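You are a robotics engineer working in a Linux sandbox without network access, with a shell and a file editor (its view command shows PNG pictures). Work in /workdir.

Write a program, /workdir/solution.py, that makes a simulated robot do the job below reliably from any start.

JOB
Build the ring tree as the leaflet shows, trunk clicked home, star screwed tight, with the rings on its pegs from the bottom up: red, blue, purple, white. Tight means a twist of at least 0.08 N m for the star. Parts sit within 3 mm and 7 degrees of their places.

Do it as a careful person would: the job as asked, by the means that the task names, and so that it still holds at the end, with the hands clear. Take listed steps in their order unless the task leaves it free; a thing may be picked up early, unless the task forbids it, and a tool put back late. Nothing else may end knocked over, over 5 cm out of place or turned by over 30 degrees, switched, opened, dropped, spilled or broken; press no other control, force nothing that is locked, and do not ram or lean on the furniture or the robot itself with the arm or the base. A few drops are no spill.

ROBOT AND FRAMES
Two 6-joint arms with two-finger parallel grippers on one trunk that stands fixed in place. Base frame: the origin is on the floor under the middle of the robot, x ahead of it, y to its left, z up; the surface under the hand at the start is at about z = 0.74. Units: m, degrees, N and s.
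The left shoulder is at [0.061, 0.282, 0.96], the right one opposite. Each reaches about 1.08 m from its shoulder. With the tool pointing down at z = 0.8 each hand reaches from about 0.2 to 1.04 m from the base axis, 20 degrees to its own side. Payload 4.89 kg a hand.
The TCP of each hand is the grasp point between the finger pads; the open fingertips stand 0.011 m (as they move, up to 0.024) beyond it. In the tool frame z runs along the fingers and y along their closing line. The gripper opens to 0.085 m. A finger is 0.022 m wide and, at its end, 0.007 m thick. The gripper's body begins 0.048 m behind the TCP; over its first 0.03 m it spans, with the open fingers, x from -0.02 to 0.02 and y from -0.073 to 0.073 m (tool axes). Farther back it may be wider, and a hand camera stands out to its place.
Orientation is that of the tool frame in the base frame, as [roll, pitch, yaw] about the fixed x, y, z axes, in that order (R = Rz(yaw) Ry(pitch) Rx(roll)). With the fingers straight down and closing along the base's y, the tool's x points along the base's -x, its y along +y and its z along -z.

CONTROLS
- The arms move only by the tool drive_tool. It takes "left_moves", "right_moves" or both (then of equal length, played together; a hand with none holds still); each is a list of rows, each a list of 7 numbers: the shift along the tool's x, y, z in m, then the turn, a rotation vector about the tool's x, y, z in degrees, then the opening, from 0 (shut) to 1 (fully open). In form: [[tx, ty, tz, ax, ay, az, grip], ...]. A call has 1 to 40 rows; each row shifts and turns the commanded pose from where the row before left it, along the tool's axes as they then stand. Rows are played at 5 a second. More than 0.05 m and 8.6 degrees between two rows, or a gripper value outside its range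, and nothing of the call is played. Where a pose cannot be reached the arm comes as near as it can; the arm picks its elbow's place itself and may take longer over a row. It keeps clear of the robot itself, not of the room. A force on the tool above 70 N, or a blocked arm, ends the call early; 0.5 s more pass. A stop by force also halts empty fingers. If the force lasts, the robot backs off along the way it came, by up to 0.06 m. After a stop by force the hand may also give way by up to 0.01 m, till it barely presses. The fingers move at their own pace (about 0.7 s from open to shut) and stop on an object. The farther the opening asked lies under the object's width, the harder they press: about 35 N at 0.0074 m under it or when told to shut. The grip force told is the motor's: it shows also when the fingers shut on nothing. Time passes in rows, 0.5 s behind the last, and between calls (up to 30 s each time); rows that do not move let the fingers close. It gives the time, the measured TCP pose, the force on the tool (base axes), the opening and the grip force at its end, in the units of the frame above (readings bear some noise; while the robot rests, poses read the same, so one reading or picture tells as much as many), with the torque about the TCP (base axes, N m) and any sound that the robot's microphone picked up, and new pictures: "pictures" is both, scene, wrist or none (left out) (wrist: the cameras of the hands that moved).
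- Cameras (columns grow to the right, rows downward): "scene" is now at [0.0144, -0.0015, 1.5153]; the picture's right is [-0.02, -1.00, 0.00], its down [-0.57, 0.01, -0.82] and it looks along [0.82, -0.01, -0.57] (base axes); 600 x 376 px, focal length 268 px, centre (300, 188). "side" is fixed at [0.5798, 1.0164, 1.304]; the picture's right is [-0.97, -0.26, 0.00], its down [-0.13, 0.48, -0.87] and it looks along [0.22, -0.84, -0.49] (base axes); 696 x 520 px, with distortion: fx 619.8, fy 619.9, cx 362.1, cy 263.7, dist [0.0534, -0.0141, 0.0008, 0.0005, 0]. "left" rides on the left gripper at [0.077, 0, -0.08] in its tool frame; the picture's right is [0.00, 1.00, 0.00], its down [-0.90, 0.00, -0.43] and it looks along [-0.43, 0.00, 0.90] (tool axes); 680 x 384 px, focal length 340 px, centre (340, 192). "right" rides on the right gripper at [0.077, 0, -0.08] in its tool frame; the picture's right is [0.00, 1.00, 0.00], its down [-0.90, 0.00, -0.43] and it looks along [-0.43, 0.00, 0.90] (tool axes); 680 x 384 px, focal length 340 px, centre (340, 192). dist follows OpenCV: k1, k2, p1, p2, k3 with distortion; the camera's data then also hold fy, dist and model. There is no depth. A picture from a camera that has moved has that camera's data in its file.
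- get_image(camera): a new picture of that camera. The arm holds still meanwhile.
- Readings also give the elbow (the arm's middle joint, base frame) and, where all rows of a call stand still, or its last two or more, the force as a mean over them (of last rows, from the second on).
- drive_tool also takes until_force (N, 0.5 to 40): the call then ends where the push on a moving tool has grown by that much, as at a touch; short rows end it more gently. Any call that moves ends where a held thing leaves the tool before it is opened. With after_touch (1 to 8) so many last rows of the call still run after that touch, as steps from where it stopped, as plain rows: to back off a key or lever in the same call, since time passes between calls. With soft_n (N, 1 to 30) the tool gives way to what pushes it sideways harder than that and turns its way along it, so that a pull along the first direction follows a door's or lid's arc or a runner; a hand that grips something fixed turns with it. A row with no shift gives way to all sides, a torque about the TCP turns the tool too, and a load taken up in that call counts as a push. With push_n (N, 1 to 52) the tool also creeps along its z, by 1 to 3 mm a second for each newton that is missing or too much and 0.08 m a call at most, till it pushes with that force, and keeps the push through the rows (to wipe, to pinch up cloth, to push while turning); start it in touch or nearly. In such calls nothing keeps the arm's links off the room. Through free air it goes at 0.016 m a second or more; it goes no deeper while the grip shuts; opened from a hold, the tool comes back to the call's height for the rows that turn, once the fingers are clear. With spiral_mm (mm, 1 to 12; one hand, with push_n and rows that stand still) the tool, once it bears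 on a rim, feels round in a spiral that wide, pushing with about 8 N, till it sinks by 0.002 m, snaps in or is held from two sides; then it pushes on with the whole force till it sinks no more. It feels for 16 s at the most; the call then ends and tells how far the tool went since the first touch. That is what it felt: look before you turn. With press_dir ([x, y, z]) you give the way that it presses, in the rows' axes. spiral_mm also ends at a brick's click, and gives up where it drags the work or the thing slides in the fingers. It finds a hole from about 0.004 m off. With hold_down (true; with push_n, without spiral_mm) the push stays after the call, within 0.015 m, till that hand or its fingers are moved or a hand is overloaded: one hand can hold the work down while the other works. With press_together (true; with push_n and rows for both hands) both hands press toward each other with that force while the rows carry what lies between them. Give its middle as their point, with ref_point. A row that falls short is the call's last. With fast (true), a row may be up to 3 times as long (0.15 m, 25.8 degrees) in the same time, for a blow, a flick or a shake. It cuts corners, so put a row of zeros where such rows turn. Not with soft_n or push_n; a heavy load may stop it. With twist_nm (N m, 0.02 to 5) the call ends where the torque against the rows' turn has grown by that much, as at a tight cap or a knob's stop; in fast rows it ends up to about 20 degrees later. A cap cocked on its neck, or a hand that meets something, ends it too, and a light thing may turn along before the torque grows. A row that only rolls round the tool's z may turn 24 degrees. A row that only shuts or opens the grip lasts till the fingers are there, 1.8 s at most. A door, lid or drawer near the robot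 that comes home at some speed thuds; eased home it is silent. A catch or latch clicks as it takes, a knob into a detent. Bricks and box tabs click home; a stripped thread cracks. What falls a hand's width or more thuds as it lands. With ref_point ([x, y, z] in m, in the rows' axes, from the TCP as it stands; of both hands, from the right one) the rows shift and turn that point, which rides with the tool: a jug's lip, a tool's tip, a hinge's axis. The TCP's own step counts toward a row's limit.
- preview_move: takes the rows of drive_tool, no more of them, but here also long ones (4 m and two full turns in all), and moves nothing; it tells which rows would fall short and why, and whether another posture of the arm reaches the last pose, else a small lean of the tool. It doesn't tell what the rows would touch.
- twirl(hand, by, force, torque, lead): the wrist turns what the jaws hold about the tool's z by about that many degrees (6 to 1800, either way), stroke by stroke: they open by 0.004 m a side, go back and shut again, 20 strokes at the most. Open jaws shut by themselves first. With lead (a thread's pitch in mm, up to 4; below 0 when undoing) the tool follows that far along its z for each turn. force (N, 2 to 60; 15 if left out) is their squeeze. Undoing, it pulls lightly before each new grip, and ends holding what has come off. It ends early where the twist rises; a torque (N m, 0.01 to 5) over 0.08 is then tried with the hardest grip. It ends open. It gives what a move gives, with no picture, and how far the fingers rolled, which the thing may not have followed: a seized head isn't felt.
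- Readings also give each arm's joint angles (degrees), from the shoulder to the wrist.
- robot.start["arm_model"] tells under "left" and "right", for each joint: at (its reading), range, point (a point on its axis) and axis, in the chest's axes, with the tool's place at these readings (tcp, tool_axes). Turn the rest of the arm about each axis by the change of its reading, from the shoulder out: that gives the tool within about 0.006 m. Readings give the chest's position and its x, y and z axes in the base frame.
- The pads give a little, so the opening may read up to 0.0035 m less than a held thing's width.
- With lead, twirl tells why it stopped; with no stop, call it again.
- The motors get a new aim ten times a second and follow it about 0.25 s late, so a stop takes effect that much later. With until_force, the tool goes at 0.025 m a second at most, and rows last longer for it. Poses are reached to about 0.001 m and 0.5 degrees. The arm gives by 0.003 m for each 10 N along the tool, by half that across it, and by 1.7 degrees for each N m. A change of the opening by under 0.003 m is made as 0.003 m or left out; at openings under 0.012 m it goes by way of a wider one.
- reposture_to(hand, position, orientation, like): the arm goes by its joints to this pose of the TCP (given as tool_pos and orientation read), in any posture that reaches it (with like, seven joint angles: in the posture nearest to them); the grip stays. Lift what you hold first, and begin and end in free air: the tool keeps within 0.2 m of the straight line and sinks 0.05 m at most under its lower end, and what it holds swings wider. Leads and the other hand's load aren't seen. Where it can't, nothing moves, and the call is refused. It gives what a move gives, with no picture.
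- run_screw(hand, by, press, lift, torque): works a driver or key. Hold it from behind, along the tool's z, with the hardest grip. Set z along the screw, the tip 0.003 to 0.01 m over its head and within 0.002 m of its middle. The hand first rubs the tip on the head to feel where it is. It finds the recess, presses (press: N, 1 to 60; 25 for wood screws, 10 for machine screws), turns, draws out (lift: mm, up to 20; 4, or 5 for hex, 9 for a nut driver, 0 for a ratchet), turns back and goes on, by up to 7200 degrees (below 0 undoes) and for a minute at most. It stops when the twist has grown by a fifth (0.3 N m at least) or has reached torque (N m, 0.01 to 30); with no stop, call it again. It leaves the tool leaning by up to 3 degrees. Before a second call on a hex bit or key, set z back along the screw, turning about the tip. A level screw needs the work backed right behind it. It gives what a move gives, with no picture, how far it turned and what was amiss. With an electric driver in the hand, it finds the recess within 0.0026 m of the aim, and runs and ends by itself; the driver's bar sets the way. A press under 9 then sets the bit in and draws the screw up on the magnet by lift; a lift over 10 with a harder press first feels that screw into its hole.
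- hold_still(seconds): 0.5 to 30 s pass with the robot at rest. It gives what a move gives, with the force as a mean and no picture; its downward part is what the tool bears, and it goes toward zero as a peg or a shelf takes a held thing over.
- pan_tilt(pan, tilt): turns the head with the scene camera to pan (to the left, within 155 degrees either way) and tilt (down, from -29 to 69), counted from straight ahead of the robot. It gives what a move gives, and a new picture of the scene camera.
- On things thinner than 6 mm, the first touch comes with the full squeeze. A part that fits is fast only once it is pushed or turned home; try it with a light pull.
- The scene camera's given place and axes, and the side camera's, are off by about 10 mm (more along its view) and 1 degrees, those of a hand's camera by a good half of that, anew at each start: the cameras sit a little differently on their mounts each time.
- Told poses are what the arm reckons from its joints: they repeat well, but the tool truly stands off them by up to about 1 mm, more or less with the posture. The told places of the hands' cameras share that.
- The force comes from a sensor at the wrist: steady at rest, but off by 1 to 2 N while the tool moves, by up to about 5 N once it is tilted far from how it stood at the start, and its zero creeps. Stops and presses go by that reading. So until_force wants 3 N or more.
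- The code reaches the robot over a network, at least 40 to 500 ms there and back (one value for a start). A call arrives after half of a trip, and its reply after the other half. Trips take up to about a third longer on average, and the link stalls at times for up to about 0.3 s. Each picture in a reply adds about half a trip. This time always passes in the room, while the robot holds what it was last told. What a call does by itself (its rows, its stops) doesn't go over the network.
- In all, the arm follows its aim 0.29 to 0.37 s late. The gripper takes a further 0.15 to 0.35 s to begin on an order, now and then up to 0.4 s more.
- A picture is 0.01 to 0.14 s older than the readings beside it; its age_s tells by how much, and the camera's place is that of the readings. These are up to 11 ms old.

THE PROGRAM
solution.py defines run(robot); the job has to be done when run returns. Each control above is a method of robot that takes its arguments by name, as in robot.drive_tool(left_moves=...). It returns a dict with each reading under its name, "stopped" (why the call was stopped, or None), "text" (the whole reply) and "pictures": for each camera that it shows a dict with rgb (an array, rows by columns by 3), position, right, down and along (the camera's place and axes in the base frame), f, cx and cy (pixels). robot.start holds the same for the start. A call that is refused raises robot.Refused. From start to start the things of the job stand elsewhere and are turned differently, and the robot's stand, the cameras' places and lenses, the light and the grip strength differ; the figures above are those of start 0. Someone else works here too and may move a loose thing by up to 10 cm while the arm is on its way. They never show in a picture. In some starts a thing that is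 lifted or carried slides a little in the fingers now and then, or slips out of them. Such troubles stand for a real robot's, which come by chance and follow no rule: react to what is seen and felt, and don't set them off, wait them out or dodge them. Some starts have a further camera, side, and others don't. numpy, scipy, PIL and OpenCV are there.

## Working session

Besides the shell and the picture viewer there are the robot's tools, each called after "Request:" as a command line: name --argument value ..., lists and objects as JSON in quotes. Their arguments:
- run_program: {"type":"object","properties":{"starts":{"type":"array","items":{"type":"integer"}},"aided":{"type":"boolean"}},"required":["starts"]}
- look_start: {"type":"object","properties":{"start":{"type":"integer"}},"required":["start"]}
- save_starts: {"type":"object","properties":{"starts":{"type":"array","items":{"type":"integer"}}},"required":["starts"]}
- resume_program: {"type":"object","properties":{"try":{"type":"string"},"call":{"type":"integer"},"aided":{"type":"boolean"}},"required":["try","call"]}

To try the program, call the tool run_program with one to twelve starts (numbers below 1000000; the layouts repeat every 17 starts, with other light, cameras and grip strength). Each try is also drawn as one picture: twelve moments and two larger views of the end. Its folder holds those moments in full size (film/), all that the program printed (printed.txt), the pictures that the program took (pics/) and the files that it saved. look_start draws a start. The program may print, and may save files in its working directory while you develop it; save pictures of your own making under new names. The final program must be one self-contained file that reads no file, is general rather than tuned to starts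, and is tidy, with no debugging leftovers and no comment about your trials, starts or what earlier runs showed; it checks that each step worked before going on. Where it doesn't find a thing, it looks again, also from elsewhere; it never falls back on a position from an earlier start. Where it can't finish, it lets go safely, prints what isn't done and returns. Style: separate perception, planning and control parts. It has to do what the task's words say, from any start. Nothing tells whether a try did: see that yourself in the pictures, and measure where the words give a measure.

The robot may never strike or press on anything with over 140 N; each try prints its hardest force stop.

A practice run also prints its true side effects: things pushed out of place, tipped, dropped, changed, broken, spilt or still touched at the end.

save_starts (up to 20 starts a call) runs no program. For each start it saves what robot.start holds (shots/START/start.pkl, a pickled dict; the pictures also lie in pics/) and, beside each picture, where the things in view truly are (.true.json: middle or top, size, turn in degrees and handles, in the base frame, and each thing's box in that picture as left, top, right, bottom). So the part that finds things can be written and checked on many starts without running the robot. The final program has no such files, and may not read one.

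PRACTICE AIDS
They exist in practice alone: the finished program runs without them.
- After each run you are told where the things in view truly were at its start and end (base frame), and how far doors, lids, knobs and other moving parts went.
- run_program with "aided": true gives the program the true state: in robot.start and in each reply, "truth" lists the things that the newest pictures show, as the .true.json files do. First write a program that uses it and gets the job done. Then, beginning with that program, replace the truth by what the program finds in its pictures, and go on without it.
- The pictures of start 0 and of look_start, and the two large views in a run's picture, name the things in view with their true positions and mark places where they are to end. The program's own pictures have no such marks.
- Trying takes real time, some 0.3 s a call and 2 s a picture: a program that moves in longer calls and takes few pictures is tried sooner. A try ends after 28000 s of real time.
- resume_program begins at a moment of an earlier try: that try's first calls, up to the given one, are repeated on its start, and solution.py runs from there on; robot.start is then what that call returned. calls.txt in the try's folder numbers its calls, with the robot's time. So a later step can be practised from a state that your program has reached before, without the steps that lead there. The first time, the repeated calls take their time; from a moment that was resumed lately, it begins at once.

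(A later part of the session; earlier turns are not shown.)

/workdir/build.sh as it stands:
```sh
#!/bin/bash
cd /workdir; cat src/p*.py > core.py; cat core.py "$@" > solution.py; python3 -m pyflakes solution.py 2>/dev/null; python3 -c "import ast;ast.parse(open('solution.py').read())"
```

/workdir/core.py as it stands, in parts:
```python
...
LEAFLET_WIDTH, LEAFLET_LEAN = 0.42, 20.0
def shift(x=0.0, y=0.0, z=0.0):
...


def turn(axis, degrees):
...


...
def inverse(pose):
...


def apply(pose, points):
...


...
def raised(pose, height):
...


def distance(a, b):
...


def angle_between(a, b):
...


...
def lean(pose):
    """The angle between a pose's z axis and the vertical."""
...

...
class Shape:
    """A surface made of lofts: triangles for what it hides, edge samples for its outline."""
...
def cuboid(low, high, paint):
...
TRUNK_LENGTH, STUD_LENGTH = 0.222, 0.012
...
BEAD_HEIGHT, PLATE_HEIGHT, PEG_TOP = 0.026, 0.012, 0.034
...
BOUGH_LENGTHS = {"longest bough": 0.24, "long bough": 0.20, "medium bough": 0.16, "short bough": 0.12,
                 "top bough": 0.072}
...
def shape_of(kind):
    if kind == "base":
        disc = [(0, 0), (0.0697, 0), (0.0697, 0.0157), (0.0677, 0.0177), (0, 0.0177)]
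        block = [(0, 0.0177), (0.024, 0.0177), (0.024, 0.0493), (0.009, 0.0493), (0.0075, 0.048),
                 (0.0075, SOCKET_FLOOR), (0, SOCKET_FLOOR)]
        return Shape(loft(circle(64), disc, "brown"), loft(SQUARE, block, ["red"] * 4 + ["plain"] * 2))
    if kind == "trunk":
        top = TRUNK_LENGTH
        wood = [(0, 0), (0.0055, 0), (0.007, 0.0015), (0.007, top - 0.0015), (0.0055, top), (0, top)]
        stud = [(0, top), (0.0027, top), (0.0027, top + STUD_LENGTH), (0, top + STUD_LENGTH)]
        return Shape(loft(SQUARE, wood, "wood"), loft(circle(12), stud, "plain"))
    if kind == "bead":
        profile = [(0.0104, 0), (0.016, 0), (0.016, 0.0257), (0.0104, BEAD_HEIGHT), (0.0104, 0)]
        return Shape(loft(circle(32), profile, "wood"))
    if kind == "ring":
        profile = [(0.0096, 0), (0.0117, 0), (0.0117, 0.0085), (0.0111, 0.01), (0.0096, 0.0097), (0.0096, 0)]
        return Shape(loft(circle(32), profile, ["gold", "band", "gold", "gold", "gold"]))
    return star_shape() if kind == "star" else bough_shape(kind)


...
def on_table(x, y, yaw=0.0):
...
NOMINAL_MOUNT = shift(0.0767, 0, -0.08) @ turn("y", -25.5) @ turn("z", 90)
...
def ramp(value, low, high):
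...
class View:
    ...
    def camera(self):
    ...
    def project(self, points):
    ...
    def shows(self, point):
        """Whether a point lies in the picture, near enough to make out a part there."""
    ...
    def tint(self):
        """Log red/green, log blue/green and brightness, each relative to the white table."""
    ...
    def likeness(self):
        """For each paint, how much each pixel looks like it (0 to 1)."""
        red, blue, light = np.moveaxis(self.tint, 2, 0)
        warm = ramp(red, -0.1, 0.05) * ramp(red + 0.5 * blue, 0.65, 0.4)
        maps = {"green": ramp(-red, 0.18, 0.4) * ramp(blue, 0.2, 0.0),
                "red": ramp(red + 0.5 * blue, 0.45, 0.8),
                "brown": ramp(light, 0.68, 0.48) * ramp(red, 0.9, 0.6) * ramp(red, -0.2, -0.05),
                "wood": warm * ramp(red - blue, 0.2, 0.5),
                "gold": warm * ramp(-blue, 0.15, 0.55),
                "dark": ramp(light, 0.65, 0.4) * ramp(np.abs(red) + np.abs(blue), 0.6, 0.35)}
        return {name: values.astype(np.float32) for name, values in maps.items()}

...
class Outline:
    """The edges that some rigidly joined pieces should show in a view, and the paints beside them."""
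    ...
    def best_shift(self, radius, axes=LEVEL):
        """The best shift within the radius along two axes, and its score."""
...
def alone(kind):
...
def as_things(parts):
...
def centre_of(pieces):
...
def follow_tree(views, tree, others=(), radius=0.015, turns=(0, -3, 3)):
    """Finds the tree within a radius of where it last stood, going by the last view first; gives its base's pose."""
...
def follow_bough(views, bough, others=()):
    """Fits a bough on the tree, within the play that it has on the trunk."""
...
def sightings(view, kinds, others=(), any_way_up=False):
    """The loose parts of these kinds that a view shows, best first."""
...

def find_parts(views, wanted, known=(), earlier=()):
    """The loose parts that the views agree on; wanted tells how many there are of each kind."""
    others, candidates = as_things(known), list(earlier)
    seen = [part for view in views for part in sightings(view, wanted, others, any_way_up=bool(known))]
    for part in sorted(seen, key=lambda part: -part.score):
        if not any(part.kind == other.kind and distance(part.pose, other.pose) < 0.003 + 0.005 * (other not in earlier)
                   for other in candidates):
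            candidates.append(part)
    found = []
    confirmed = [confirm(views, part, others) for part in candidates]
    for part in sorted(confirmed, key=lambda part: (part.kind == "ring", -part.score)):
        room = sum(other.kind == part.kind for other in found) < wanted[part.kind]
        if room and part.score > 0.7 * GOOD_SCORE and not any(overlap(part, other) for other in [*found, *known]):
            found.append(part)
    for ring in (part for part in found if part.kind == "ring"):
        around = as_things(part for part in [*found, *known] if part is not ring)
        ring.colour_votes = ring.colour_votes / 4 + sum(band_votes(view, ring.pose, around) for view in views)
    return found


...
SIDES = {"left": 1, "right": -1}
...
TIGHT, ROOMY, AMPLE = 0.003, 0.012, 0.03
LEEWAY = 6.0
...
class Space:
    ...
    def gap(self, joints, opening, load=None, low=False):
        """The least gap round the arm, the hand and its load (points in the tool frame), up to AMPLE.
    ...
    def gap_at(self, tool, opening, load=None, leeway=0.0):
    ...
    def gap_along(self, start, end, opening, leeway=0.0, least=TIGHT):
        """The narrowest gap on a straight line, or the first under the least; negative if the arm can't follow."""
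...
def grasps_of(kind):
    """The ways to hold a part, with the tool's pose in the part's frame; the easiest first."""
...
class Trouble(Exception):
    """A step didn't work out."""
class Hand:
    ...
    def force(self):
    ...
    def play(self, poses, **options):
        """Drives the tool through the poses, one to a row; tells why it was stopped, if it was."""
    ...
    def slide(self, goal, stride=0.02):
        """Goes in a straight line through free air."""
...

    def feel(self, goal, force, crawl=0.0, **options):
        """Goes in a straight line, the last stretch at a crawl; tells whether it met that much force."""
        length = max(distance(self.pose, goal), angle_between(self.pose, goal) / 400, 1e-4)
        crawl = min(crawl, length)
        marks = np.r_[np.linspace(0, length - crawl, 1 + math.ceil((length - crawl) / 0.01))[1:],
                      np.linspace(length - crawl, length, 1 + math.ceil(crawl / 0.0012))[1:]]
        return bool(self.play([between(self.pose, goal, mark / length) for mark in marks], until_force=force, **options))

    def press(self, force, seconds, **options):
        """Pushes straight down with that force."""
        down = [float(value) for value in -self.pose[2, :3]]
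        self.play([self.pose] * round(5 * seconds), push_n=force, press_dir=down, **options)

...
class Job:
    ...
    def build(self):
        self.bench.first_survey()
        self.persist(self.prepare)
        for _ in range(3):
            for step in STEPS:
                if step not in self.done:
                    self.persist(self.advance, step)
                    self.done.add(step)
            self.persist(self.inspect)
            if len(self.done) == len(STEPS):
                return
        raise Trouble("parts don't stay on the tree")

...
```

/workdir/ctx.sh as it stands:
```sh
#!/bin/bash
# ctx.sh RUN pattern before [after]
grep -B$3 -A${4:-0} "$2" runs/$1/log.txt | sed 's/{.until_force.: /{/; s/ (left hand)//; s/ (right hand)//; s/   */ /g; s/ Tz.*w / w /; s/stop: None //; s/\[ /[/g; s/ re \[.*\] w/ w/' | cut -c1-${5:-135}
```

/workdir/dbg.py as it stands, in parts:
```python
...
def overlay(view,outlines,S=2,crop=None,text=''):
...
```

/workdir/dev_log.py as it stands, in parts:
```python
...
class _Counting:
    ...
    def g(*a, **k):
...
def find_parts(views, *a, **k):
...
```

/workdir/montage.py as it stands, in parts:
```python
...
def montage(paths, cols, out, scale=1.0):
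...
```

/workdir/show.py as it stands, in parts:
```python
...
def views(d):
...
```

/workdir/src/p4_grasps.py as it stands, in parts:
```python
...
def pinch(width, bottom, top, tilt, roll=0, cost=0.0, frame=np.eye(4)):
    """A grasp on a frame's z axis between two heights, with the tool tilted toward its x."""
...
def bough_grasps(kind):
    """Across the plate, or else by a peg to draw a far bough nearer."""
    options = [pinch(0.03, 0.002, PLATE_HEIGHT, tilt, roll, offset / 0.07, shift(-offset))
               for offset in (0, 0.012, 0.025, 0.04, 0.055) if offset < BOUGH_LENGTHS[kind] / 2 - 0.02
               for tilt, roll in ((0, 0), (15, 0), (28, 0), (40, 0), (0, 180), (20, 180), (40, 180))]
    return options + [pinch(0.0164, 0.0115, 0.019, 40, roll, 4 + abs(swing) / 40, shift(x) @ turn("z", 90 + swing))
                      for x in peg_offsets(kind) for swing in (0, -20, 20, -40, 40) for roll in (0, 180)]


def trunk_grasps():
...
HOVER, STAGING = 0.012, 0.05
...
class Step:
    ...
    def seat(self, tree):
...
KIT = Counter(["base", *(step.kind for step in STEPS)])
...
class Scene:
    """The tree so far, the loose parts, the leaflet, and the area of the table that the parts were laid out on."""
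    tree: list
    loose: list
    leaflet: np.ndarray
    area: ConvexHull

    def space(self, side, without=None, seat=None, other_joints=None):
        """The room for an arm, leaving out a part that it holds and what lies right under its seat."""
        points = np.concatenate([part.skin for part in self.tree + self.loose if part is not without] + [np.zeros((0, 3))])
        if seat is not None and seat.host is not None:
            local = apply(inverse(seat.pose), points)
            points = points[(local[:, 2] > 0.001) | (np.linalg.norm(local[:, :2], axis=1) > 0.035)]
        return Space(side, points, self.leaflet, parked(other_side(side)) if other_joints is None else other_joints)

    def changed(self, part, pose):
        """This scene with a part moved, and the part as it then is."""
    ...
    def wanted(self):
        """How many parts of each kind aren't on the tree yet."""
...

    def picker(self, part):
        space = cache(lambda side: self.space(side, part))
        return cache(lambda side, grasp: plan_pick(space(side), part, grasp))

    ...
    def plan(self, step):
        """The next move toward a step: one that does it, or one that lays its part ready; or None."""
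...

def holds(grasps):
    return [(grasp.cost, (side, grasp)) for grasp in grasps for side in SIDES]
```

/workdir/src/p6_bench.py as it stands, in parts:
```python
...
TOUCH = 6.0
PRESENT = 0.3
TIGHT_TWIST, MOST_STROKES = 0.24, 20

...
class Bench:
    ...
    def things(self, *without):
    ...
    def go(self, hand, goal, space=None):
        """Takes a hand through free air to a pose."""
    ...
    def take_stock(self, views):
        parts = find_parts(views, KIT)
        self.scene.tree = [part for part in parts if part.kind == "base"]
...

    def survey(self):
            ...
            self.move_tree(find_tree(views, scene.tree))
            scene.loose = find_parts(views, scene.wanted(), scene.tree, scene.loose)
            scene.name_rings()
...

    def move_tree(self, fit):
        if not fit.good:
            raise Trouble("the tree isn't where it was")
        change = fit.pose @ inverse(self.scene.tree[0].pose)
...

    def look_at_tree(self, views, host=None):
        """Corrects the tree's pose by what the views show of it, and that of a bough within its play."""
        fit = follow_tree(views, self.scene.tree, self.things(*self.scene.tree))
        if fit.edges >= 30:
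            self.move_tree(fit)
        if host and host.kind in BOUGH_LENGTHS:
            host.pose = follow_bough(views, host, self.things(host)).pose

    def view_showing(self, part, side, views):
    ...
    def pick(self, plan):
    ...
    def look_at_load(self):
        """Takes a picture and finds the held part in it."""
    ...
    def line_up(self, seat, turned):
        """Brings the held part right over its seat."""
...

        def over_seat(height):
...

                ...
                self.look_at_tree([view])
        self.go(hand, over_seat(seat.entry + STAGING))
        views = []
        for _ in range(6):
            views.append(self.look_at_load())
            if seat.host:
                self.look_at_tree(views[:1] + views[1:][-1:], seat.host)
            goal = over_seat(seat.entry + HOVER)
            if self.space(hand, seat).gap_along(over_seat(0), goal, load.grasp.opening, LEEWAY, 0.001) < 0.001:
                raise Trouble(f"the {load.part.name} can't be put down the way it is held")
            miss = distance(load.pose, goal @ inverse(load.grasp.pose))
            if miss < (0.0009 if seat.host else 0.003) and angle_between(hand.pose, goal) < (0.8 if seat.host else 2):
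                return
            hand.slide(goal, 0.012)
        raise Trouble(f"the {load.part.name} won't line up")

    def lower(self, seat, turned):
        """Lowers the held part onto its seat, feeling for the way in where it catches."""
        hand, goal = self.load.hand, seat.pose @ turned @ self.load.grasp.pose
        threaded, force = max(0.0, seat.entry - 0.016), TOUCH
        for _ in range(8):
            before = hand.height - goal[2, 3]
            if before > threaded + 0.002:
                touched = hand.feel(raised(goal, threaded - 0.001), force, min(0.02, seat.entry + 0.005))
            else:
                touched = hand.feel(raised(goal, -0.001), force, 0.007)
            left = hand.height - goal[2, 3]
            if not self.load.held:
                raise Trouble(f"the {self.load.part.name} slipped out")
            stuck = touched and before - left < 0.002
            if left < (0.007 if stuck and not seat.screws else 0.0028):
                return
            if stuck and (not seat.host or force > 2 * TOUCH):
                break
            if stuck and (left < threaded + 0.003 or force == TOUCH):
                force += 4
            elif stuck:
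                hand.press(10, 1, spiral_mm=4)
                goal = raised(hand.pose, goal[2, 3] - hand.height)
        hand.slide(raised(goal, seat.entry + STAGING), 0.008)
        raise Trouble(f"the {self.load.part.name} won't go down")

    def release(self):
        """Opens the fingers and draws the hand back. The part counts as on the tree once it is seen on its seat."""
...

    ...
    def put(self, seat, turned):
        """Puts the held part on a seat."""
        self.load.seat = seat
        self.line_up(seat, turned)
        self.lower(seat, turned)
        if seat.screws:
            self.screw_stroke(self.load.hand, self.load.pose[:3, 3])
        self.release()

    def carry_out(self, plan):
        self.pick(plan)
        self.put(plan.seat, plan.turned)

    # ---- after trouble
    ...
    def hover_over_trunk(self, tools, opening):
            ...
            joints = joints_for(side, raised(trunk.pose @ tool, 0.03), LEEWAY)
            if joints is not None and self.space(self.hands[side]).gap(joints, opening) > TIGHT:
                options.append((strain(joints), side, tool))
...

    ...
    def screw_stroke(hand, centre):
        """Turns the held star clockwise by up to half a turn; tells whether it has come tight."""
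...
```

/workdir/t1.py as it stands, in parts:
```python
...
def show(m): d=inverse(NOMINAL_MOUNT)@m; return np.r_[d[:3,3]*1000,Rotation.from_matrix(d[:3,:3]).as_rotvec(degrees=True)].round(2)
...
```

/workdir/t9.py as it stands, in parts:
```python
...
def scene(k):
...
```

```bash
cd /workdir && grep "locate\|follow_" runs/019_start17/log.txt | sed 's/  */ /g' | sed -n '1,7p;40,41p;84,90p' | cut -c1-120; python3 - <<'EOF'
from show import *
np.set_printoptions(precision=4,suppress=True)
get,F,N=views('runs/018_start17')
for name,vs,pieces,before,pose,score in F:
    if vs[-1][0] in range(34,42) or vs[-1][0] in range(52,57):
        v=get(vs[-1][0]); k=pieces[0][0]; c=apply(pose,centre_of(alone(k)))
        t=min(v.truth,key=lambda t:np.linalg.norm(t['centre']-c)) if v.truth else None
        print(v.number,name,k,c,t and (t['name'],((np.array(t['centre'])-c)*1000).round(1)))
print(t)
EOF
python3 show.py runs/019_start17 "[0,2,3,N-2]" 1.2 2
```

```text
 304.6 locate longest bough v [0] sc 0.90 sn 0.86 n 174 d(mm)=[ 0.2 0.9 -0.6] r=[-0. 0. 0.1]
 321.7 follow_load longest bough v [2] sc 0.68 sn 0.75 n 145 d(mm)=[0.1 0. 0.1] r=[ 0. -0. -0.2]
 321.7 follow_tree base v [2] sc 0.00 sn 0.00 n 0 d(mm)=[0. 0. 0.] r=[0. 0. 0.]
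 324.6 follow_load longest bough v [3] sc 0.68 sn 0.77 n 145 d(mm)=[-0. -0. 0.] r=[ 0. 0. -0.]
 324.6 follow_tree base v [2, 3] sc 0.00 sn 0.00 n 0 d(mm)=[0. 0. 0.] r=[0. 0. 0.]
 343.0 follow_load longest bough v [5] sc 0.68 sn 0.77 n 145 d(mm)=[-0. -0. -0.] r=[-0. 0. 0.]
 343.0 follow_tree base v [5] sc 0.00 sn 0.00 n 0 d(mm)=[0. 0. 0.] r=[0. 0. 0.]
 638.1 follow_load longest bough v [30] sc 0.69 sn 0.74 n 161 d(mm)=[ 0. -0. 0.] r=[-0. 0. 0.]
 638.1 follow_tree base v [30] sc 0.00 sn 0.00 n 0 d(mm)=[0. 0. 0.] r=[0. 0. 0.]
 889.3 follow_load longest bough v [61] sc 0.70 sn 0.73 n 174 d(mm)=[-0. -0. 0.] r=[-0. 0. 0.]
 889.3 follow_tree base v [60, 61] sc 0.00 sn 0.00 n 0 d(mm)=[0. 0. 0.] r=[0. 0. 0.]
 920.2 follow_load longest bough v [63] sc 0.70 sn 0.73 n 174 d(mm)=[ 0. -0. 0.] r=[-0. 0. -0.]
 920.2 follow_tree base v [63] sc 0.00 sn 0.00 n 0 d(mm)=[0. 0. 0.] r=[0. 0. 0.]
 923.0 follow_load longest bough v [64] sc 0.70 sn 0.73 n 174 d(mm)=[-0. -0. 0.] r=[-0. 0. 0.]
 923.0 follow_tree base v [63, 64] sc 0.00 sn 0.00 n 0 d(mm)=[0. 0. 0.] r=[0. 0. 0.]
34 follow_load bead [0.7794 0.1776 1.0553] ('wooden bead', array([ 1.6, -0.6, -0.3]))
34 follow_tree base [0.7792 0.1783 0.7648] ('tree base', array([ 0.8, -0.3,  0.2]))
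35 follow_load bead [0.7795 0.1786 1.0169] ('wooden bead', array([1.5, 0.4, 0.1]))
35 follow_tree base [0.7793 0.1784 0.7647] ('tree base', array([ 0.7, -0.4,  0.3]))
36 follow_tree base [0.7793 0.1787 0.7648] ('tree base', array([ 0.7, -0.7,  0.2]))
37 locate longest bough [0.7472 0.4726 0.7556] ('longest bough', array([-0.2,  0.4,  1.4]))
39 follow_load longest bough [0.7822 0.1788 1.0586] ('longest bough', array([-0.2,  2.2,  1.4]))
39 follow_tree base [0.7793 0.1787 0.7648] ('tree base', array([ 0.7, -0.7,  0.2]))
40 follow_load longest bough [0.7792 0.1789 1.0207] ('longest bough', array([-0.2,  2.1,  1.3]))
40 follow_tree base [0.7793 0.1787 0.7648] ('tree base', array([ 0.7, -0.7,  0.2]))
41 follow_load longest bough [0.7787 0.1793 1.0574] ('longest bough', array([0.3, 1.7, 0.6]))
52 locate longest bough [0.7066 0.4275 0.756 ] ('longest bough', array([0.4, 0.5, 1. ]))
54 follow_load longest bough [0.7796 0.1774 1.0585] ('longest bough', array([0.4, 1.6, 1.5]))
54 follow_tree base [0.7802 0.1773 0.7647] ('tree base', array([-0.2,  0.7,  0.3]))
55 follow_load longest bough [0.7798 0.1773 1.02  ] ('longest bough', array([0.2, 1.7, 1. ]))
55 follow_tree base [0.7802 0.1773 0.7647] ('tree base', array([-0.2,  0.7,  0.3]))
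56 follow_tree base [0.7799 0.1769 0.7646] ('tree base', array([0.1, 1.1, 0.4]))
56 follow_bough longest bough [0.7797 0.1768 0.8319] ('longest bough', array([0.3, 2.2, 1.1]))
{'name': 'longest bough', 'centre': [0.78, 0.179, 0.833], 'size': [0.24, 0.03, 0.034], 'yaw': -85.0, 'tilt': 0, 'foot_top_z': [0.816, 0.85]}
```

View /workdir/v/a.png

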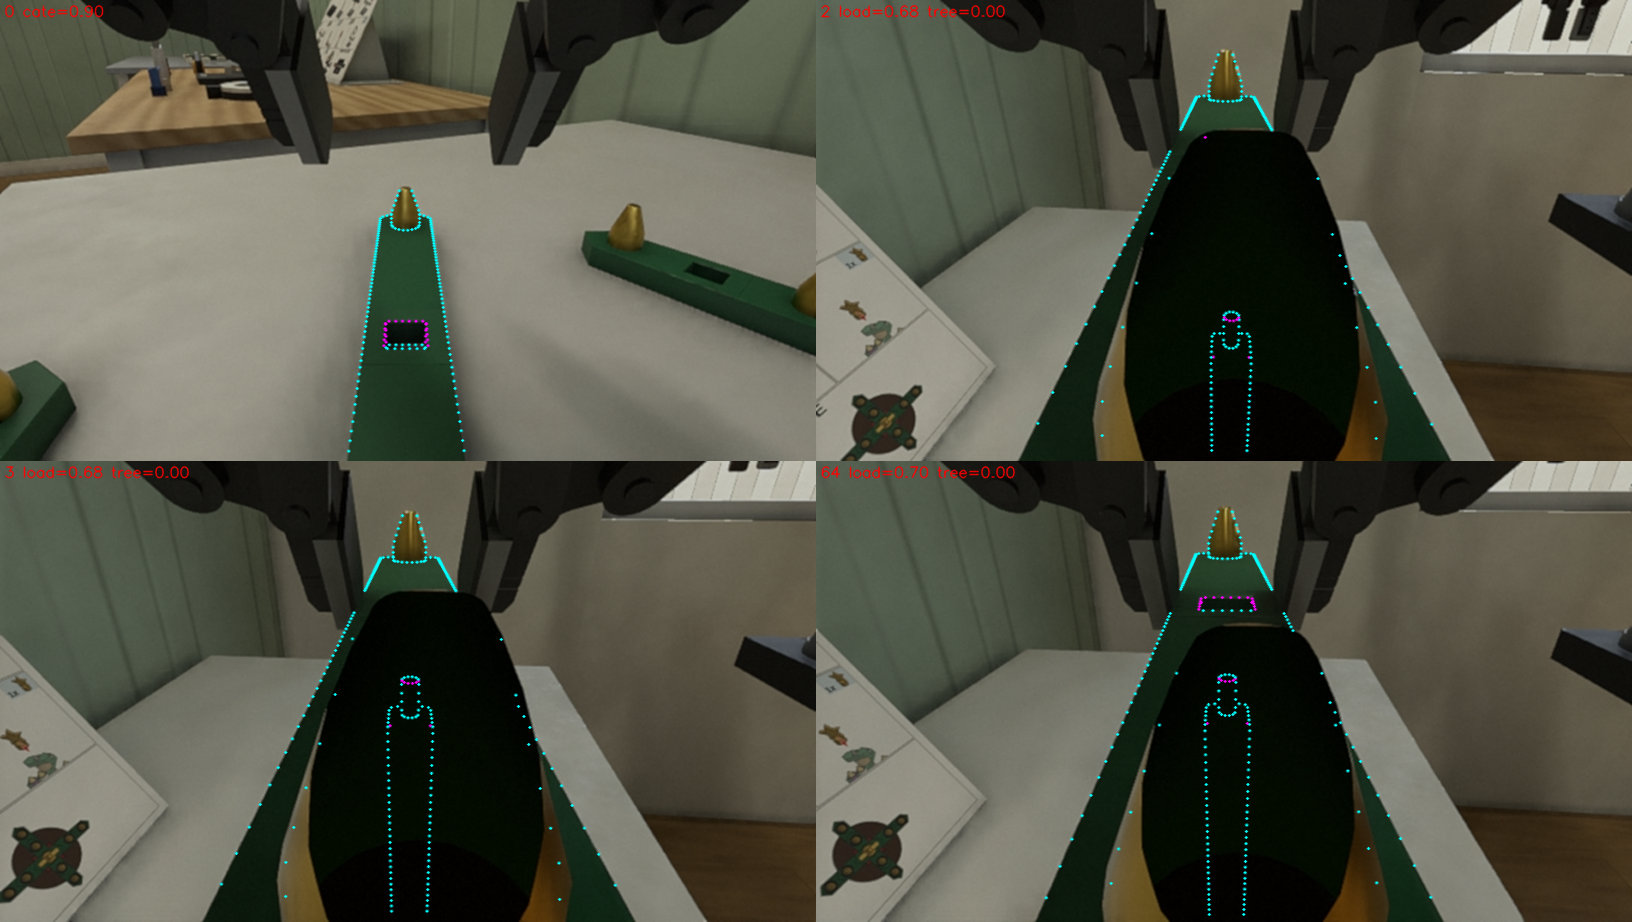

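```bash
cd /workdir
python3 - <<'EOF'
from show import *
np.set_printoptions(precision=2,suppress=True)
for run,n,pts in (('018_start21',32,dict(top=(345,330),top2=(345,220),other=(500,235),wall=(30,20),wall2=(330,30),table=(200,300))),('018_start21',29,dict(top=(45,375),wall=(200,130),wall2=(650,100),wall3=(340,40),table=(200,340),bead=(330,140))),('018_start19',65,dict(under=(330,60),under2=(330,170),wall=(100,60),wall2=(550,100)))):
    get,F,N=views('runs/'+run); v=get(n)
    for name,(x,y) in pts.items(): print(n,name,v.tint[383-y,679-x],v.rgb[383-y,679-x])
for k in ('longest bough','long bough','medium bough'):
    print(k,[(round(180-lean(g.pose)),round(float(g.pose[0,3]),3),round(float(np.linalg.norm(apply(inverse(g.pose@NOMINAL_MOUNT),shape_of(k).skin),axis=1).min()),3)) for g in grasps_of(k) if g.width>.02 and g.pose[2,0]<0 and lean(g.pose)<160])
EOF
```

```text
32 top [-0.23 -0.14  0.53] [ 90 105  80]
32 top2 [-0.22 -0.13  0.6 ] [102 118  91]
32 other [-0.47 -0.31  0.37] [54 84 53]
32 wall [-0.09 -0.16  0.55] [105 105  79]
32 wall2 [-0.08 -0.12  0.78] [146 146 115]
32 table [-0.    0.    1.04] [196 181 161]
29 top [-0.3  -0.18  0.6 ] [ 94 123  92]
29 wall [-0.07 -0.14  0.76] [137 141 110]
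29 wall2 [-0.1  -0.08  0.49] [86 91 75]
29 wall3 [-0.09 -0.12  0.66] [118 124  99]
29 table [-0.52 -0.3   0.28] [38 65 42]
29 bead [ 0.22 -0.33  0.41] [94 71 44]
65 under [-0.35 -0.3   0.22] [39 52 30]
65 under2 [-0.15 -0.15  0.35] [68 72 50]
65 wall [-0.09 -0.09  0.61] [122 122  91]
65 wall2 [-0.1  -0.11  0.48] [97 98 72]
longest bough [(28, -0.006, 0.031), (28, -0.018, 0.037), (40, -0.008, 0.019), (28, -0.031, 0.046), (40, -0.02, 0.03), (40, -0.033, 0.036), (28, -0.046, 0.059), (40, -0.048, 0.047), (28, -0.061, 0.069), (40, -0.063, 0.06)]
long bough [(28, -0.006, 0.043), (28, -0.018, 0.052), (40, -0.008, 0.033), (28, -0.031, 0.063), (40, -0.02, 0.041), (40, -0.033, 0.051), (28, -0.046, 0.072), (40, -0.048, 0.065), (28, -0.061, 0.084), (40, -0.063, 0.078)]
medium bough [(28, -0.006, 0.059), (28, -0.018, 0.067), (40, -0.008, 0.047), (28, -0.031, 0.076), (40, -0.02, 0.057), (40, -0.033, 0.069), (28, -0.046, 0.088), (40, -0.048, 0.083), (28, -0.061, 0.1), (40, -0.063, 0.097)]
```

```bash
cd /workdir && awk '$1>900 && $1<1125' runs/018_start17/log.txt | grep "PICK\|heard\|TROUB\|FOUND\|presence\|locate" | sed 's/{.until_force.: /{/; s/   */ /g; s/ Tz.*w / w /; s/stop: None //; s/ re \[.*\] w/ w/' | cut -c1-420; python3 picks.py "ring|star" 018_start17 018_start19 018_start20 | grep "T[0-9]\|!\|mm"; grep -h "presence" runs/018_start{17,19,20}/log.txt | awk '{k=$3; v=($4 ~ /^v/)?$5:$6; a[k]=a[k]" "v} END{for(k in a) print k,a[k]}' | cut -c1-500
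```

```text
 902.0 locate ring v [118] sc 0.87 sn 0.50 n 127 d(mm)=[ 0.1 -1. 0.1] r=[-0. -0. 0.]
 906.6 presence ring v119 0.81 [0. 0. 9.2 1.7]
 914.4 play l 13 {} stop: row 13 (left hand): the held thing left the tool off [0.4 0.3 0.3] z 0.2618 F [ 0.1 -1.2 -0.2] w 0.0127 {'heard': 'thud'}
 914.4 TROUBLE a move of the left hand was stopped: stopped in row 13 (left hand): the held thing left the tool; the commanded pose is now the measured one
 918.5 presence ring v120 0.16 [0. 0. 0. 0.]
 922.0 presence ring v121 0.25 [0. 0. 0. 0.]
 924.2 presence ring v122 0.17 [0. 0. 0. 0.]
 929.0 presence ring v123 0.25 [0. 0. 0. 0.]
 929.0 TROUBLE the purple ring isn't on its seat
 959.9 FOUND v [124, 125, 126, 127, 128, 129, 130, 131] 9 bead 0.869 -0.210 s0.76; short bough 0.892 0.448 s0.73; bead 0.739 -0.110 s0.72; top bough 0.612 0.268 s0.67; star 0.767 -0.204 s0.65; ring 0.936 0.076 s0.74 [ 0. 0. 13. 2.]; ring 0.922 0.001 s0.66 [ 0. 0. 0. 18.]; ring 0.804 -0.111 s0.64 [ 0. 0. 0. 22.]; ring 1.137 0.111 s0.43 [1. 0. 0. 5.]
 959.9 PICK purple ring [0.936 0.076] right tilt 42 cam low at [-0.008 0. 0.027] cost 0.7 to medium bough call 379
 993.1 locate ring v [132] sc 0.88 sn 0.52 n 117 d(mm)=[ 0.3 -1.3 0.2] r=[ 0. -0. 0.]
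 997.9 presence ring v133 0.59 [ 0. 0. 20.9 0. ]
1023.0 presence ring v137 0.72 [ 0. 0. 13.3 0. ]
1023.0 TROUBLE no purple ring was found within reach
1056.7 FOUND v [138, 139, 140, 141, 142, 143, 144, 145] 8 bead 0.740 -0.110 s0.76; bead 0.870 -0.210 s0.75; top bough 0.612 0.268 s0.71; short bough 0.892 0.448 s0.70; star 0.767 -0.204 s0.69; ring 0.804 -0.111 s0.71 [ 0. 0. 0. 26.]; ring 0.923 0.002 s0.69 [ 0. 0. 0. 14.]; ring 0.701 -0.311 s0.49 [0. 0. 6. 1.]
1056.7 PICK purple ring [ 0.701 -0.311] left tilt 28 cam low at [-0.005 0. 0.029] cost 0.5 to medium bough call 414
1088.2 locate ring v [146] sc 0.86 sn 0.48 n 120 d(mm)=[-0.8 -2. 0.2] r=[-0. -0. -0.]
1092.8 presence ring v147 0.85 [ 0. 0. 18.2 0. ]
1121.4 presence ring v151 0.72 [0. 0. 9.3 0. ]
1121.4 PICK bead [ 0.74 -0.11] left tilt 40 cam low at [-0.008 0. 0.031] cost 0.7 to trunk call 432
blue ring 17 t751 l 0l x-0.: v100=0.76/0.55(0.8mm,0d) v101=0.81/0.64
blue ring 17 t782 l 28l x-0.005: v105=0.85/0.49(2.5mm,3d) v106=0.78/0.51
purple ring 17 t896 l 0l x-0.: !s now the measured one !ring isn't on its seat
purple ring 17 t959 r 42l x-0.008: v134=0.59/0.54 v135=0.59/0.57 v136=0.57/0.56 !was found within reach
purple ring 17 t1056 l 28l x-0.005: v148=0.96/0.56(2.1mm,1d) v149=0.95/0.52 v150=0.94/0.52
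star 17 t1646 l 0l x0.: !tar isn't where it was
star 17 t1762 l 0l x0.: !tar isn't where it was
star 17 t1881 l 0l x0.: !tar isn't where it was
star 17 t1972 r 61h x-0.: v276=0.25/0.29 v277=0.23/0.22 T2
star 17 t2005 l 0l x0.: !tar isn't where it was
star 17 t2048 r 61h x-0.: v289=0.27/0.26 v290=0.28/0.21 !tar isn't where it was
red ring 20 t310 r 28l x-0.005: v46=0.79/0.53(4.1mm,0d) v47=0.84/0.54 v48=0.86/0.55 v49=0.86/0.53 v50=0.85/0.55
star 20 t1196 l 0l x0.: v175=0.62/0.49 v176=0.60/0.46 v177=0.59/0.46 !ree isn't where it was
star  0.67 0.40 0.61 0.40 0.68 0.42 0.63 0.39 0.39 0.91 0.40 0.74 0.66 0.89 0.42 0.65 0.66 0.82
longest  0.58 0.30 0.75 0.64 0.83 0.71 0.60
base  0.72
ring  0.93 0.52 0.88 0.40 0.78 0.63 0.80 0.74 0.81 0.16 0.25 0.17 0.25 0.59 0.72 0.85 0.72 0.59 0.56 0.86 0.63 0.73 0.48 0.70 0.50 0.82 0.64 0.74 0.62 0.83 0.67 0.89 0.64 0.81 0.60 0.76 0.75 0.61 0.56 0.75 0.69 0.62 0.72 0.19 0.68 0.70 0.67 0.44 0.77 0.56 0.72 0.66 0.59 0.53 0.68 0.50 0.76 0.57 0.63 0.45 0.74 0.48 0.54 0.55 0.67 0.63 0.57 0.57 0.48 0.58
trunk  0.71 0.77 0.85 0.92 0.87 0.80
short  0.79 0.69 0.74 0.77 0.75 0.68
long  0.63 0.60 0.53 0.76 0.52 0.67 0.91 0.30 0.72
medium  0.71 0.85 0.83 0.85 0.72 0.73
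bead  0.35 0.79 0.48 0.79 0.59 0.74 0.62 0.78 0.62 0.69 0.63 0.81 0.48 0.55 0.91 0.48 0.90 0.83 0.83 0.80 0.71 0.07 0.55 0.74 0.55 0.58 0.81 0.75 0.65 0.73 0.67 0.77 0.47 0.72
top  0.60 0.73 0.82 0.72 0.90 0.82 0.90 0.69 0.66 0.87
```

```bash
cd /workdir && python3 - <<'EOF'
from show import *
np.set_printoptions(precision=3,suppress=True)
get,F,N=views('runs/018_start17')
P=on_table(0.701,-0.312); out=[]
for n in list(range(124,132))+list(range(138,146)):
    v=get(n)
    if v.shows(P[:3,3]):
        o=Outline(v,alone('ring'),P); print(n,v.project(P[:3,3]),np.linalg.norm(v.camera[:3,3]-P[:3,3]),o.share,o.best_shift(0.005),[(p.pose[:2,3],round(p.score,2)) for p in sightings(v,['ring']) if distance(p.pose,P)<.02])
        if len(o.pixels): out.append(cv2.resize(overlay(v,[o],6,30,str(n)),(400,400)))
montage(out,4,'v/a.png')
EOF
```

```text
131 [277.476 222.056] 0.3987693349385608 1.0 (array([0.   , 0.001, 0.   ]), 0.44995917043378275) [(array([ 0.701, -0.311]), np.float64(0.45))]
142 [ 51.212 222.98 ] 0.5134667633154605 1.0 (array([0.   , 0.001, 0.   ]), 0.6680187547063253) [(array([ 0.701, -0.311]), np.float64(0.66))]
145 [276.81  222.164] 0.3982151354961423 1.0 (array([0.   , 0.001, 0.   ]), 0.48458571075111306) [(array([ 0.701, -0.311]), np.float64(0.48))]
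```

View /workdir/v/a.png

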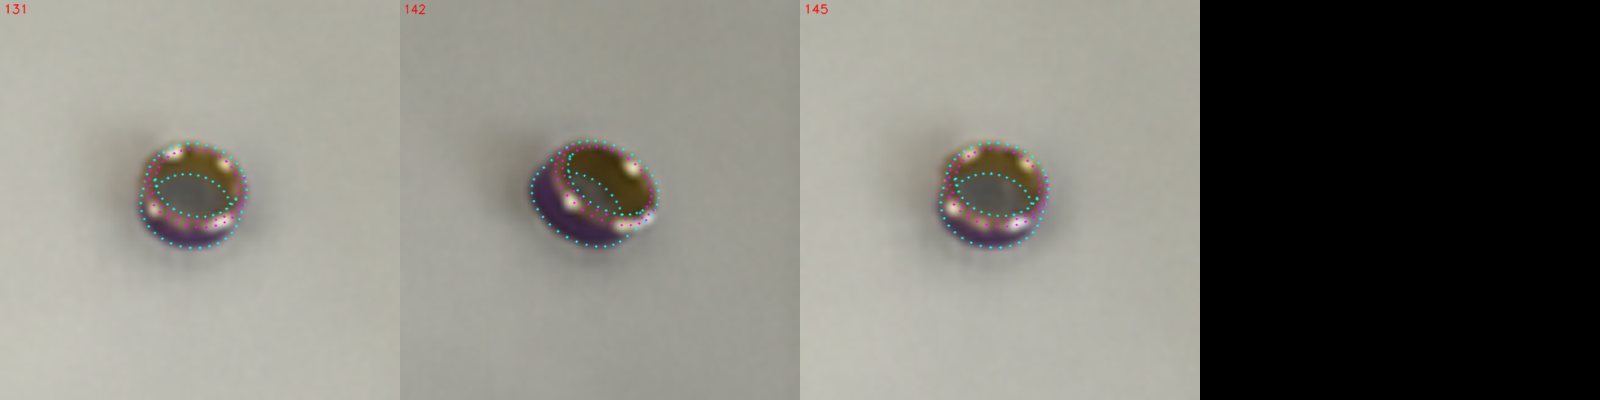

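```bash
cd /workdir && cat > ed.py <<'EOF'
import glob
def sub(n, old, new):
    path = glob.glob(f'/workdir/src/p{n}_*.py')[0] if isinstance(n, int) else n
    s = open(path).read()
    assert s.count(old) == 1, (path, old, s.count(old))
    open(path, 'w').write(s.replace(old, new))
def between(n, first, until, new):
    path = glob.glob(f'/workdir/src/p{n}_*.py')[0]
    s = open(path).read()
    assert s.count(first) == 1, (first, s.count(first))
    i = s.index(first); j = s.index(until, i + 1) if until else len(s)
    open(path, 'w').write(s[:i] + new + s[j:])
EOF
python3 - <<'EOF'
from ed import *
sub(1, '''    if kind == "trunk":
        top = TRUNK_LENGTH''', '''    if kind == "leaflet":
        return Shape(cuboid((0, -LEAFLET_WIDTH / 2 - 0.02, 0), (0.003, LEAFLET_WIDTH / 2 + 0.02, 0.3), "plain"))
    if kind == "trunk":
        top = TRUNK_LENGTH''')
sub(2, 'ramp(-red, 0.18, 0.4)', 'ramp(-red, 0.11, 0.3)')
sub(2, '''def find_parts(views, wanted, known=(), earlier=()):
    """The loose parts that the views agree on; wanted tells how many there are of each kind."""
    others, candidates = as_things(known), list(earlier)
    seen = [part for view in views for part in sightings(view, wanted, others, any_way_up=bool(known))]
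''', '''def find_parts(views, wanted, leaflet, known=(), earlier=()):
    """The loose parts that the views agree on; wanted tells how many there are of each kind."""
    others = [*as_things(known), (shape_of("leaflet"), leaflet @ turn("y", LEAFLET_LEAN))]
    candidates = list(earlier)
    seen = [part for view in views for part in sightings(view, wanted, others, any_way_up=bool(known))]
''')
sub(4, '''    options = [pinch(0.03, 0.002, PLATE_HEIGHT, tilt, roll, offset / 0.07, shift(-offset))
               for offset in (0, 0.012, 0.025, 0.04, 0.055) if offset < BOUGH_LENGTHS[kind] / 2 - 0.02
               for tilt, roll in ((0, 0), (15, 0), (28, 0), (40, 0), (0, 180), (20, 180), (40, 180))]
''', '''    options = [pinch(0.03, 0.002, PLATE_HEIGHT, tilt, roll, offset / 0.07, shift(-offset))
               for offset in (0, 0.012, 0.025, 0.04, 0.055) if offset < BOUGH_LENGTHS[kind] / 2 - 0.02
               for tilt, roll in ((0, 0), (15, 0), (28, 0), (40, 0), (0, 180), (20, 180), (40, 180))]
    for grasp in options:
        from_lens = np.linalg.norm(apply(inverse(grasp.pose @ NOMINAL_MOUNT), shape_of(kind).skin), axis=1).min()
        grasp.cost += 0.8 * ramp(from_lens, 0.045, 0.02)
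''')
sub(4, '''    area: ConvexHull

''', '''    area: ConvexHull
    failures: Counter = field(default_factory=Counter)

''')
sub(4, '''    """The tree so far, the loose parts, the leaflet, and the area of the table that the parts were laid out on."""''',
 '''    """The tree so far, the loose parts, the leaflet, the area that the parts were laid out on, and failed holds."""''')
sub(4, '''

def holds(grasps):
    return [(grasp.cost, (side, grasp)) for grasp in grasps for side in SIDES]
''', '')
s = open('src/p4_grasps.py').read().replace(" holds(", " self.holds(").replace("(holds(", "(self.holds(")
open('src/p4_grasps.py', 'w').write(s)
sub(4, '''    def picker(self, part):''', '''    def holds(self, grasps):
        """Each grasp with each hand, as (cost, (side, grasp)); it costs more the oftener it has failed."""
        return [(grasp.cost + 0.15 * self.failures[side, grasp] ** 3, (side, grasp)) for grasp in grasps for side in SIDES]

    def picker(self, part):''')
between(5, "    def feel(", "    def press(", '''    def feel(self, goal, force, crawl=0.0, stride=0.01, **options):
        """Goes in a straight line, the last stretch at a crawl; tells whether it met that much force."""
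        length = max(distance(self.pose, goal), angle_between(self.pose, goal) / 400, 1e-4)
        crawl = min(crawl, length)
        marks = np.r_[np.linspace(0, length - crawl, 1 + math.ceil((length - crawl) / stride))[1:],
                      np.linspace(length - crawl, length, 1 + math.ceil(crawl / 0.0012))[1:]]
        return bool(self.play([between(self.pose, goal, mark / length) for mark in marks], until_force=force, **options))

''')
sub(6, "PRESENT = 0.3\n", "PRESENT = 0.33\n")
sub(6, "parts = find_parts(views, KIT)", "parts = find_parts(views, KIT, self.scene.leaflet)")
sub(6, "find_parts(views, scene.wanted(), scene.tree, scene.loose)", "find_parts(views, scene.wanted(), scene.leaflet, scene.tree, scene.loose)")
sub(6, '''        if not fit.good:
            raise Trouble("the tree isn't where it was")''', '''        if fit.score < 0.8 * PRESENT:
            raise Trouble("the tree isn't where it was")''')
sub(6, '''        """Corrects the tree's pose by what the views show of it, and that of a bough within its play."""
        fit = follow_tree(views, self.scene.tree, self.things(*self.scene.tree))
        if fit.edges >= 30:
            self.move_tree(fit)
        if host and host.kind in BOUGH_LENGTHS:
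            host.pose = follow_bough(views, host, self.things(host)).pose
''', '''        """Corrects the tree's pose, and that of a bough within its play; tells whether the views show enough for it."""
        fit = follow_tree(views, self.scene.tree, self.things(*self.scene.tree))
        if fit.edges >= 30:
            self.move_tree(fit)
        if host and host.kind in BOUGH_LENGTHS:
            host.pose = follow_bough(views, host, self.things(host)).pose
        return fit.edges >= 30
''')
sub(6, '''        if not fit.good:
            raise Trouble(f"the {name} isn't where it was")''', '''        if fit.score < PRESENT:
            raise Trouble(f"the {name} isn't where it was")''')
between(6, "        self.go(hand, over_seat(seat.entry + STAGING))", "    def release(", '''        self.go(hand, over_seat(seat.entry + STAGING))
        views = []
        for _ in range(6):
            views.append(self.look_at_load())
            if seat.host and not self.look_at_tree(views[:1] + views[1:][-1:], seat.host) and len(views) == 1:
                self.look_past_load(over_seat(seat.entry + STAGING))
            goal = over_seat(seat.entry + HOVER)
            if self.space(hand, seat).gap_along(over_seat(0), goal, load.grasp.opening, LEEWAY, 0.001) < 0.001:
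                raise Trouble(f"the {load.part.name} can't be put down the way it is held")
            miss = distance(load.pose, goal @ inverse(load.grasp.pose))
            if miss < (0.0009 if seat.host else 0.003) and angle_between(hand.pose, goal) < (0.8 if seat.host else 2):
                return
            hand.slide(goal, 0.012)
        raise Trouble(f"the {load.part.name} won't line up")

    def look_past_load(self, staging):
        """Looks at the tree from both sides of a pose from which the held part hides it."""
        hand, views = self.load.hand, []
        for aside in (staging @ shift(y=0.055), staging @ shift(y=-0.055)):
            if self.space(hand).gap_at(aside, hand.width, self.load.points) >= ROOMY:
                self.go(hand, aside)
                views.append(self.look_at_load())
        if views:
            self.look_at_tree(views)
        self.go(hand, staging)

    def lower(self, seat, turned):
        """Lowers the held part onto its seat, giving way sideways and feeling for the way in; tells if it got there."""
        load, hand = self.load, self.load.hand
        floor, stalls = (seat.pose @ turned @ load.grasp.pose)[2, 3], 0
        yielding = {"soft_n": 2} if seat.host else {}
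        push = 6 if np.linalg.norm(load.grasp.pose[:2, 3]) > 0.035 else 9
        for _ in range(16):
            before = hand.height - floor
            if stalls == 0:
                crawl = before > seat.entry - 0.012 or before < 0.02
                depth = min(before + 0.001 if crawl else before - 0.005, 0.034 if crawl else 0.09)
                hand.feel(raised(hand.pose, -depth), TOUCH, stride=0.0012 if crawl else 0.0024, **yielding)
            else:
                hand.press(push, 2, **yielding if stalls == 1 else {"spiral_mm": 4})
            left = hand.height - floor
            if not load.held:
                raise Trouble(f"the {load.part.name} slipped out")
            stalls = 0 if before - left > 0.002 else stalls + 1
            seated = stalls > bool(seat.host) and left < 0.007 and not seat.screws
            if left < 0.0028 or seated:
                return True
            if stalls > 2 * bool(seat.host):
                break
        return False

    def lift_off(self, seat, turned):
        """Draws the held part back up, gently, till it is clear of its seat."""
        hand = self.load.hand
        clear = (seat.pose @ turned @ self.load.grasp.pose)[2, 3] + seat.entry + HOVER
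        for _ in range(6):
            if hand.height < clear:
                hand.feel(raised(hand.pose, min(0.09, clear + 0.003 - hand.height)), 10, stride=0.0024, soft_n=2)

''')
sub(6, '''        self.line_up(seat, turned)
        self.lower(seat, turned)
        if seat.screws:
            self.screw_stroke(self.load.hand, self.load.pose[:3, 3])
        self.release()

    def carry_out(self, plan):
        self.pick(plan)
        self.put(plan.seat, plan.turned)
''', '''        for _ in range(2):
            self.line_up(seat, turned)
            if self.lower(seat, turned):
                if seat.screws:
                    self.screw_stroke(self.load.hand, self.load.pose[:3, 3])
                return self.release()
            self.lift_off(seat, turned)
        raise Trouble(f"the {self.load.part.name} won't go down")

    def carry_out(self, plan):
        hold = plan.side, plan.grasp
        self.scene.failures[hold] += 1
        self.pick(plan)
        self.put(plan.seat, plan.turned)
        self.scene.failures[hold] -= 1
''')
sub(6, "self.space(self.hands[side]).gap(joints, opening) > TIGHT", "self.scene.space(side).gap(joints, opening) > TIGHT")
sub(7, '''                    self.done.add(step)
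''', '''                    self.done.add(step)
                    self.scene.failures.clear()
''')
EOF
./build.sh dev_log.py; sed -n '/def lower/,/def lift_off/p' src/p6_bench.py | head -5; cat t9.py | head -30
```

```text
    def lower(self, seat, turned):
        """Lowers the held part onto its seat, giving way sideways and feeling for the way in; tells if it got there."""
        load, hand = self.load, self.load.hand
        floor, stalls = (seat.pose @ turned @ load.grasp.pose)[2, 3], 0
        yielding = {"soft_n": 2} if seat.host else {}
from t5 import *
def scene(k):
    parts=[Part(a,b,colour=c) for a,b,c in pickle.load(open(f'v/layout{k}.pkl','rb'))]
    for p in parts: p.pose[2,3]=(on_table(0,0)@lying(p.kind))[2,3]
    return Scene([p for p in parts if p.kind=='base'],[p for p in parts if p.kind!='base'],pickle.load(open(f'v/leaflet{k}.pkl','rb')),ConvexHull(np.concatenate([p.skin[:,:2] for p in parts])))
def desc(pl): return f"{pl.part.kind[:5]}:{pl.side[0]}{round(180-lean(pl.grasp.pose))}/{pl.cost:.1f}"+('' if pl.seat.host else '>%s'%pl.seat.pose[:2,3].round(2))
if __name__=='__main__':
  for k in map(int,sys.argv[1:]):
    P=scene(k); t=time.time(); line=[]; base=P.tree[0]
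    site=P.site(); print(k,base.middle[:2].round(3),site is not None and site[:2,3].round(3),'t',round(time.time()-t))
    if site is None: continue
    for _ in range(5):
        pl=P.timely_move(site)
        if not pl: break
        line.append('PRE '+desc(pl)); pl.part.pose=pl.seat.pose
    if distance(site,base.pose)>.001:
        pl=P.direct(base,Seat('base',site)); line.append(desc(pl) if pl else 'NOBASE')
    base.pose=site
    line.append('t%d'%(time.time()-t))
    for step in STEPS:
        for _ in range(3):
            pl=P.plan(step)
            if not pl: line.append(f'NONE({step})'); break
            line.append(desc(pl) if pl.cost>1.4 or not pl.seat.host or pl.part.kind in ('star','trunk') else '.')
            if pl.seat.host: break
            pl.part.pose=pl.seat.pose
        P=P.after(step,pl.part if pl else P.parts_for(step)[0])
    print('  ',round(time.time()-t),' '.join(line),flush=True)
```

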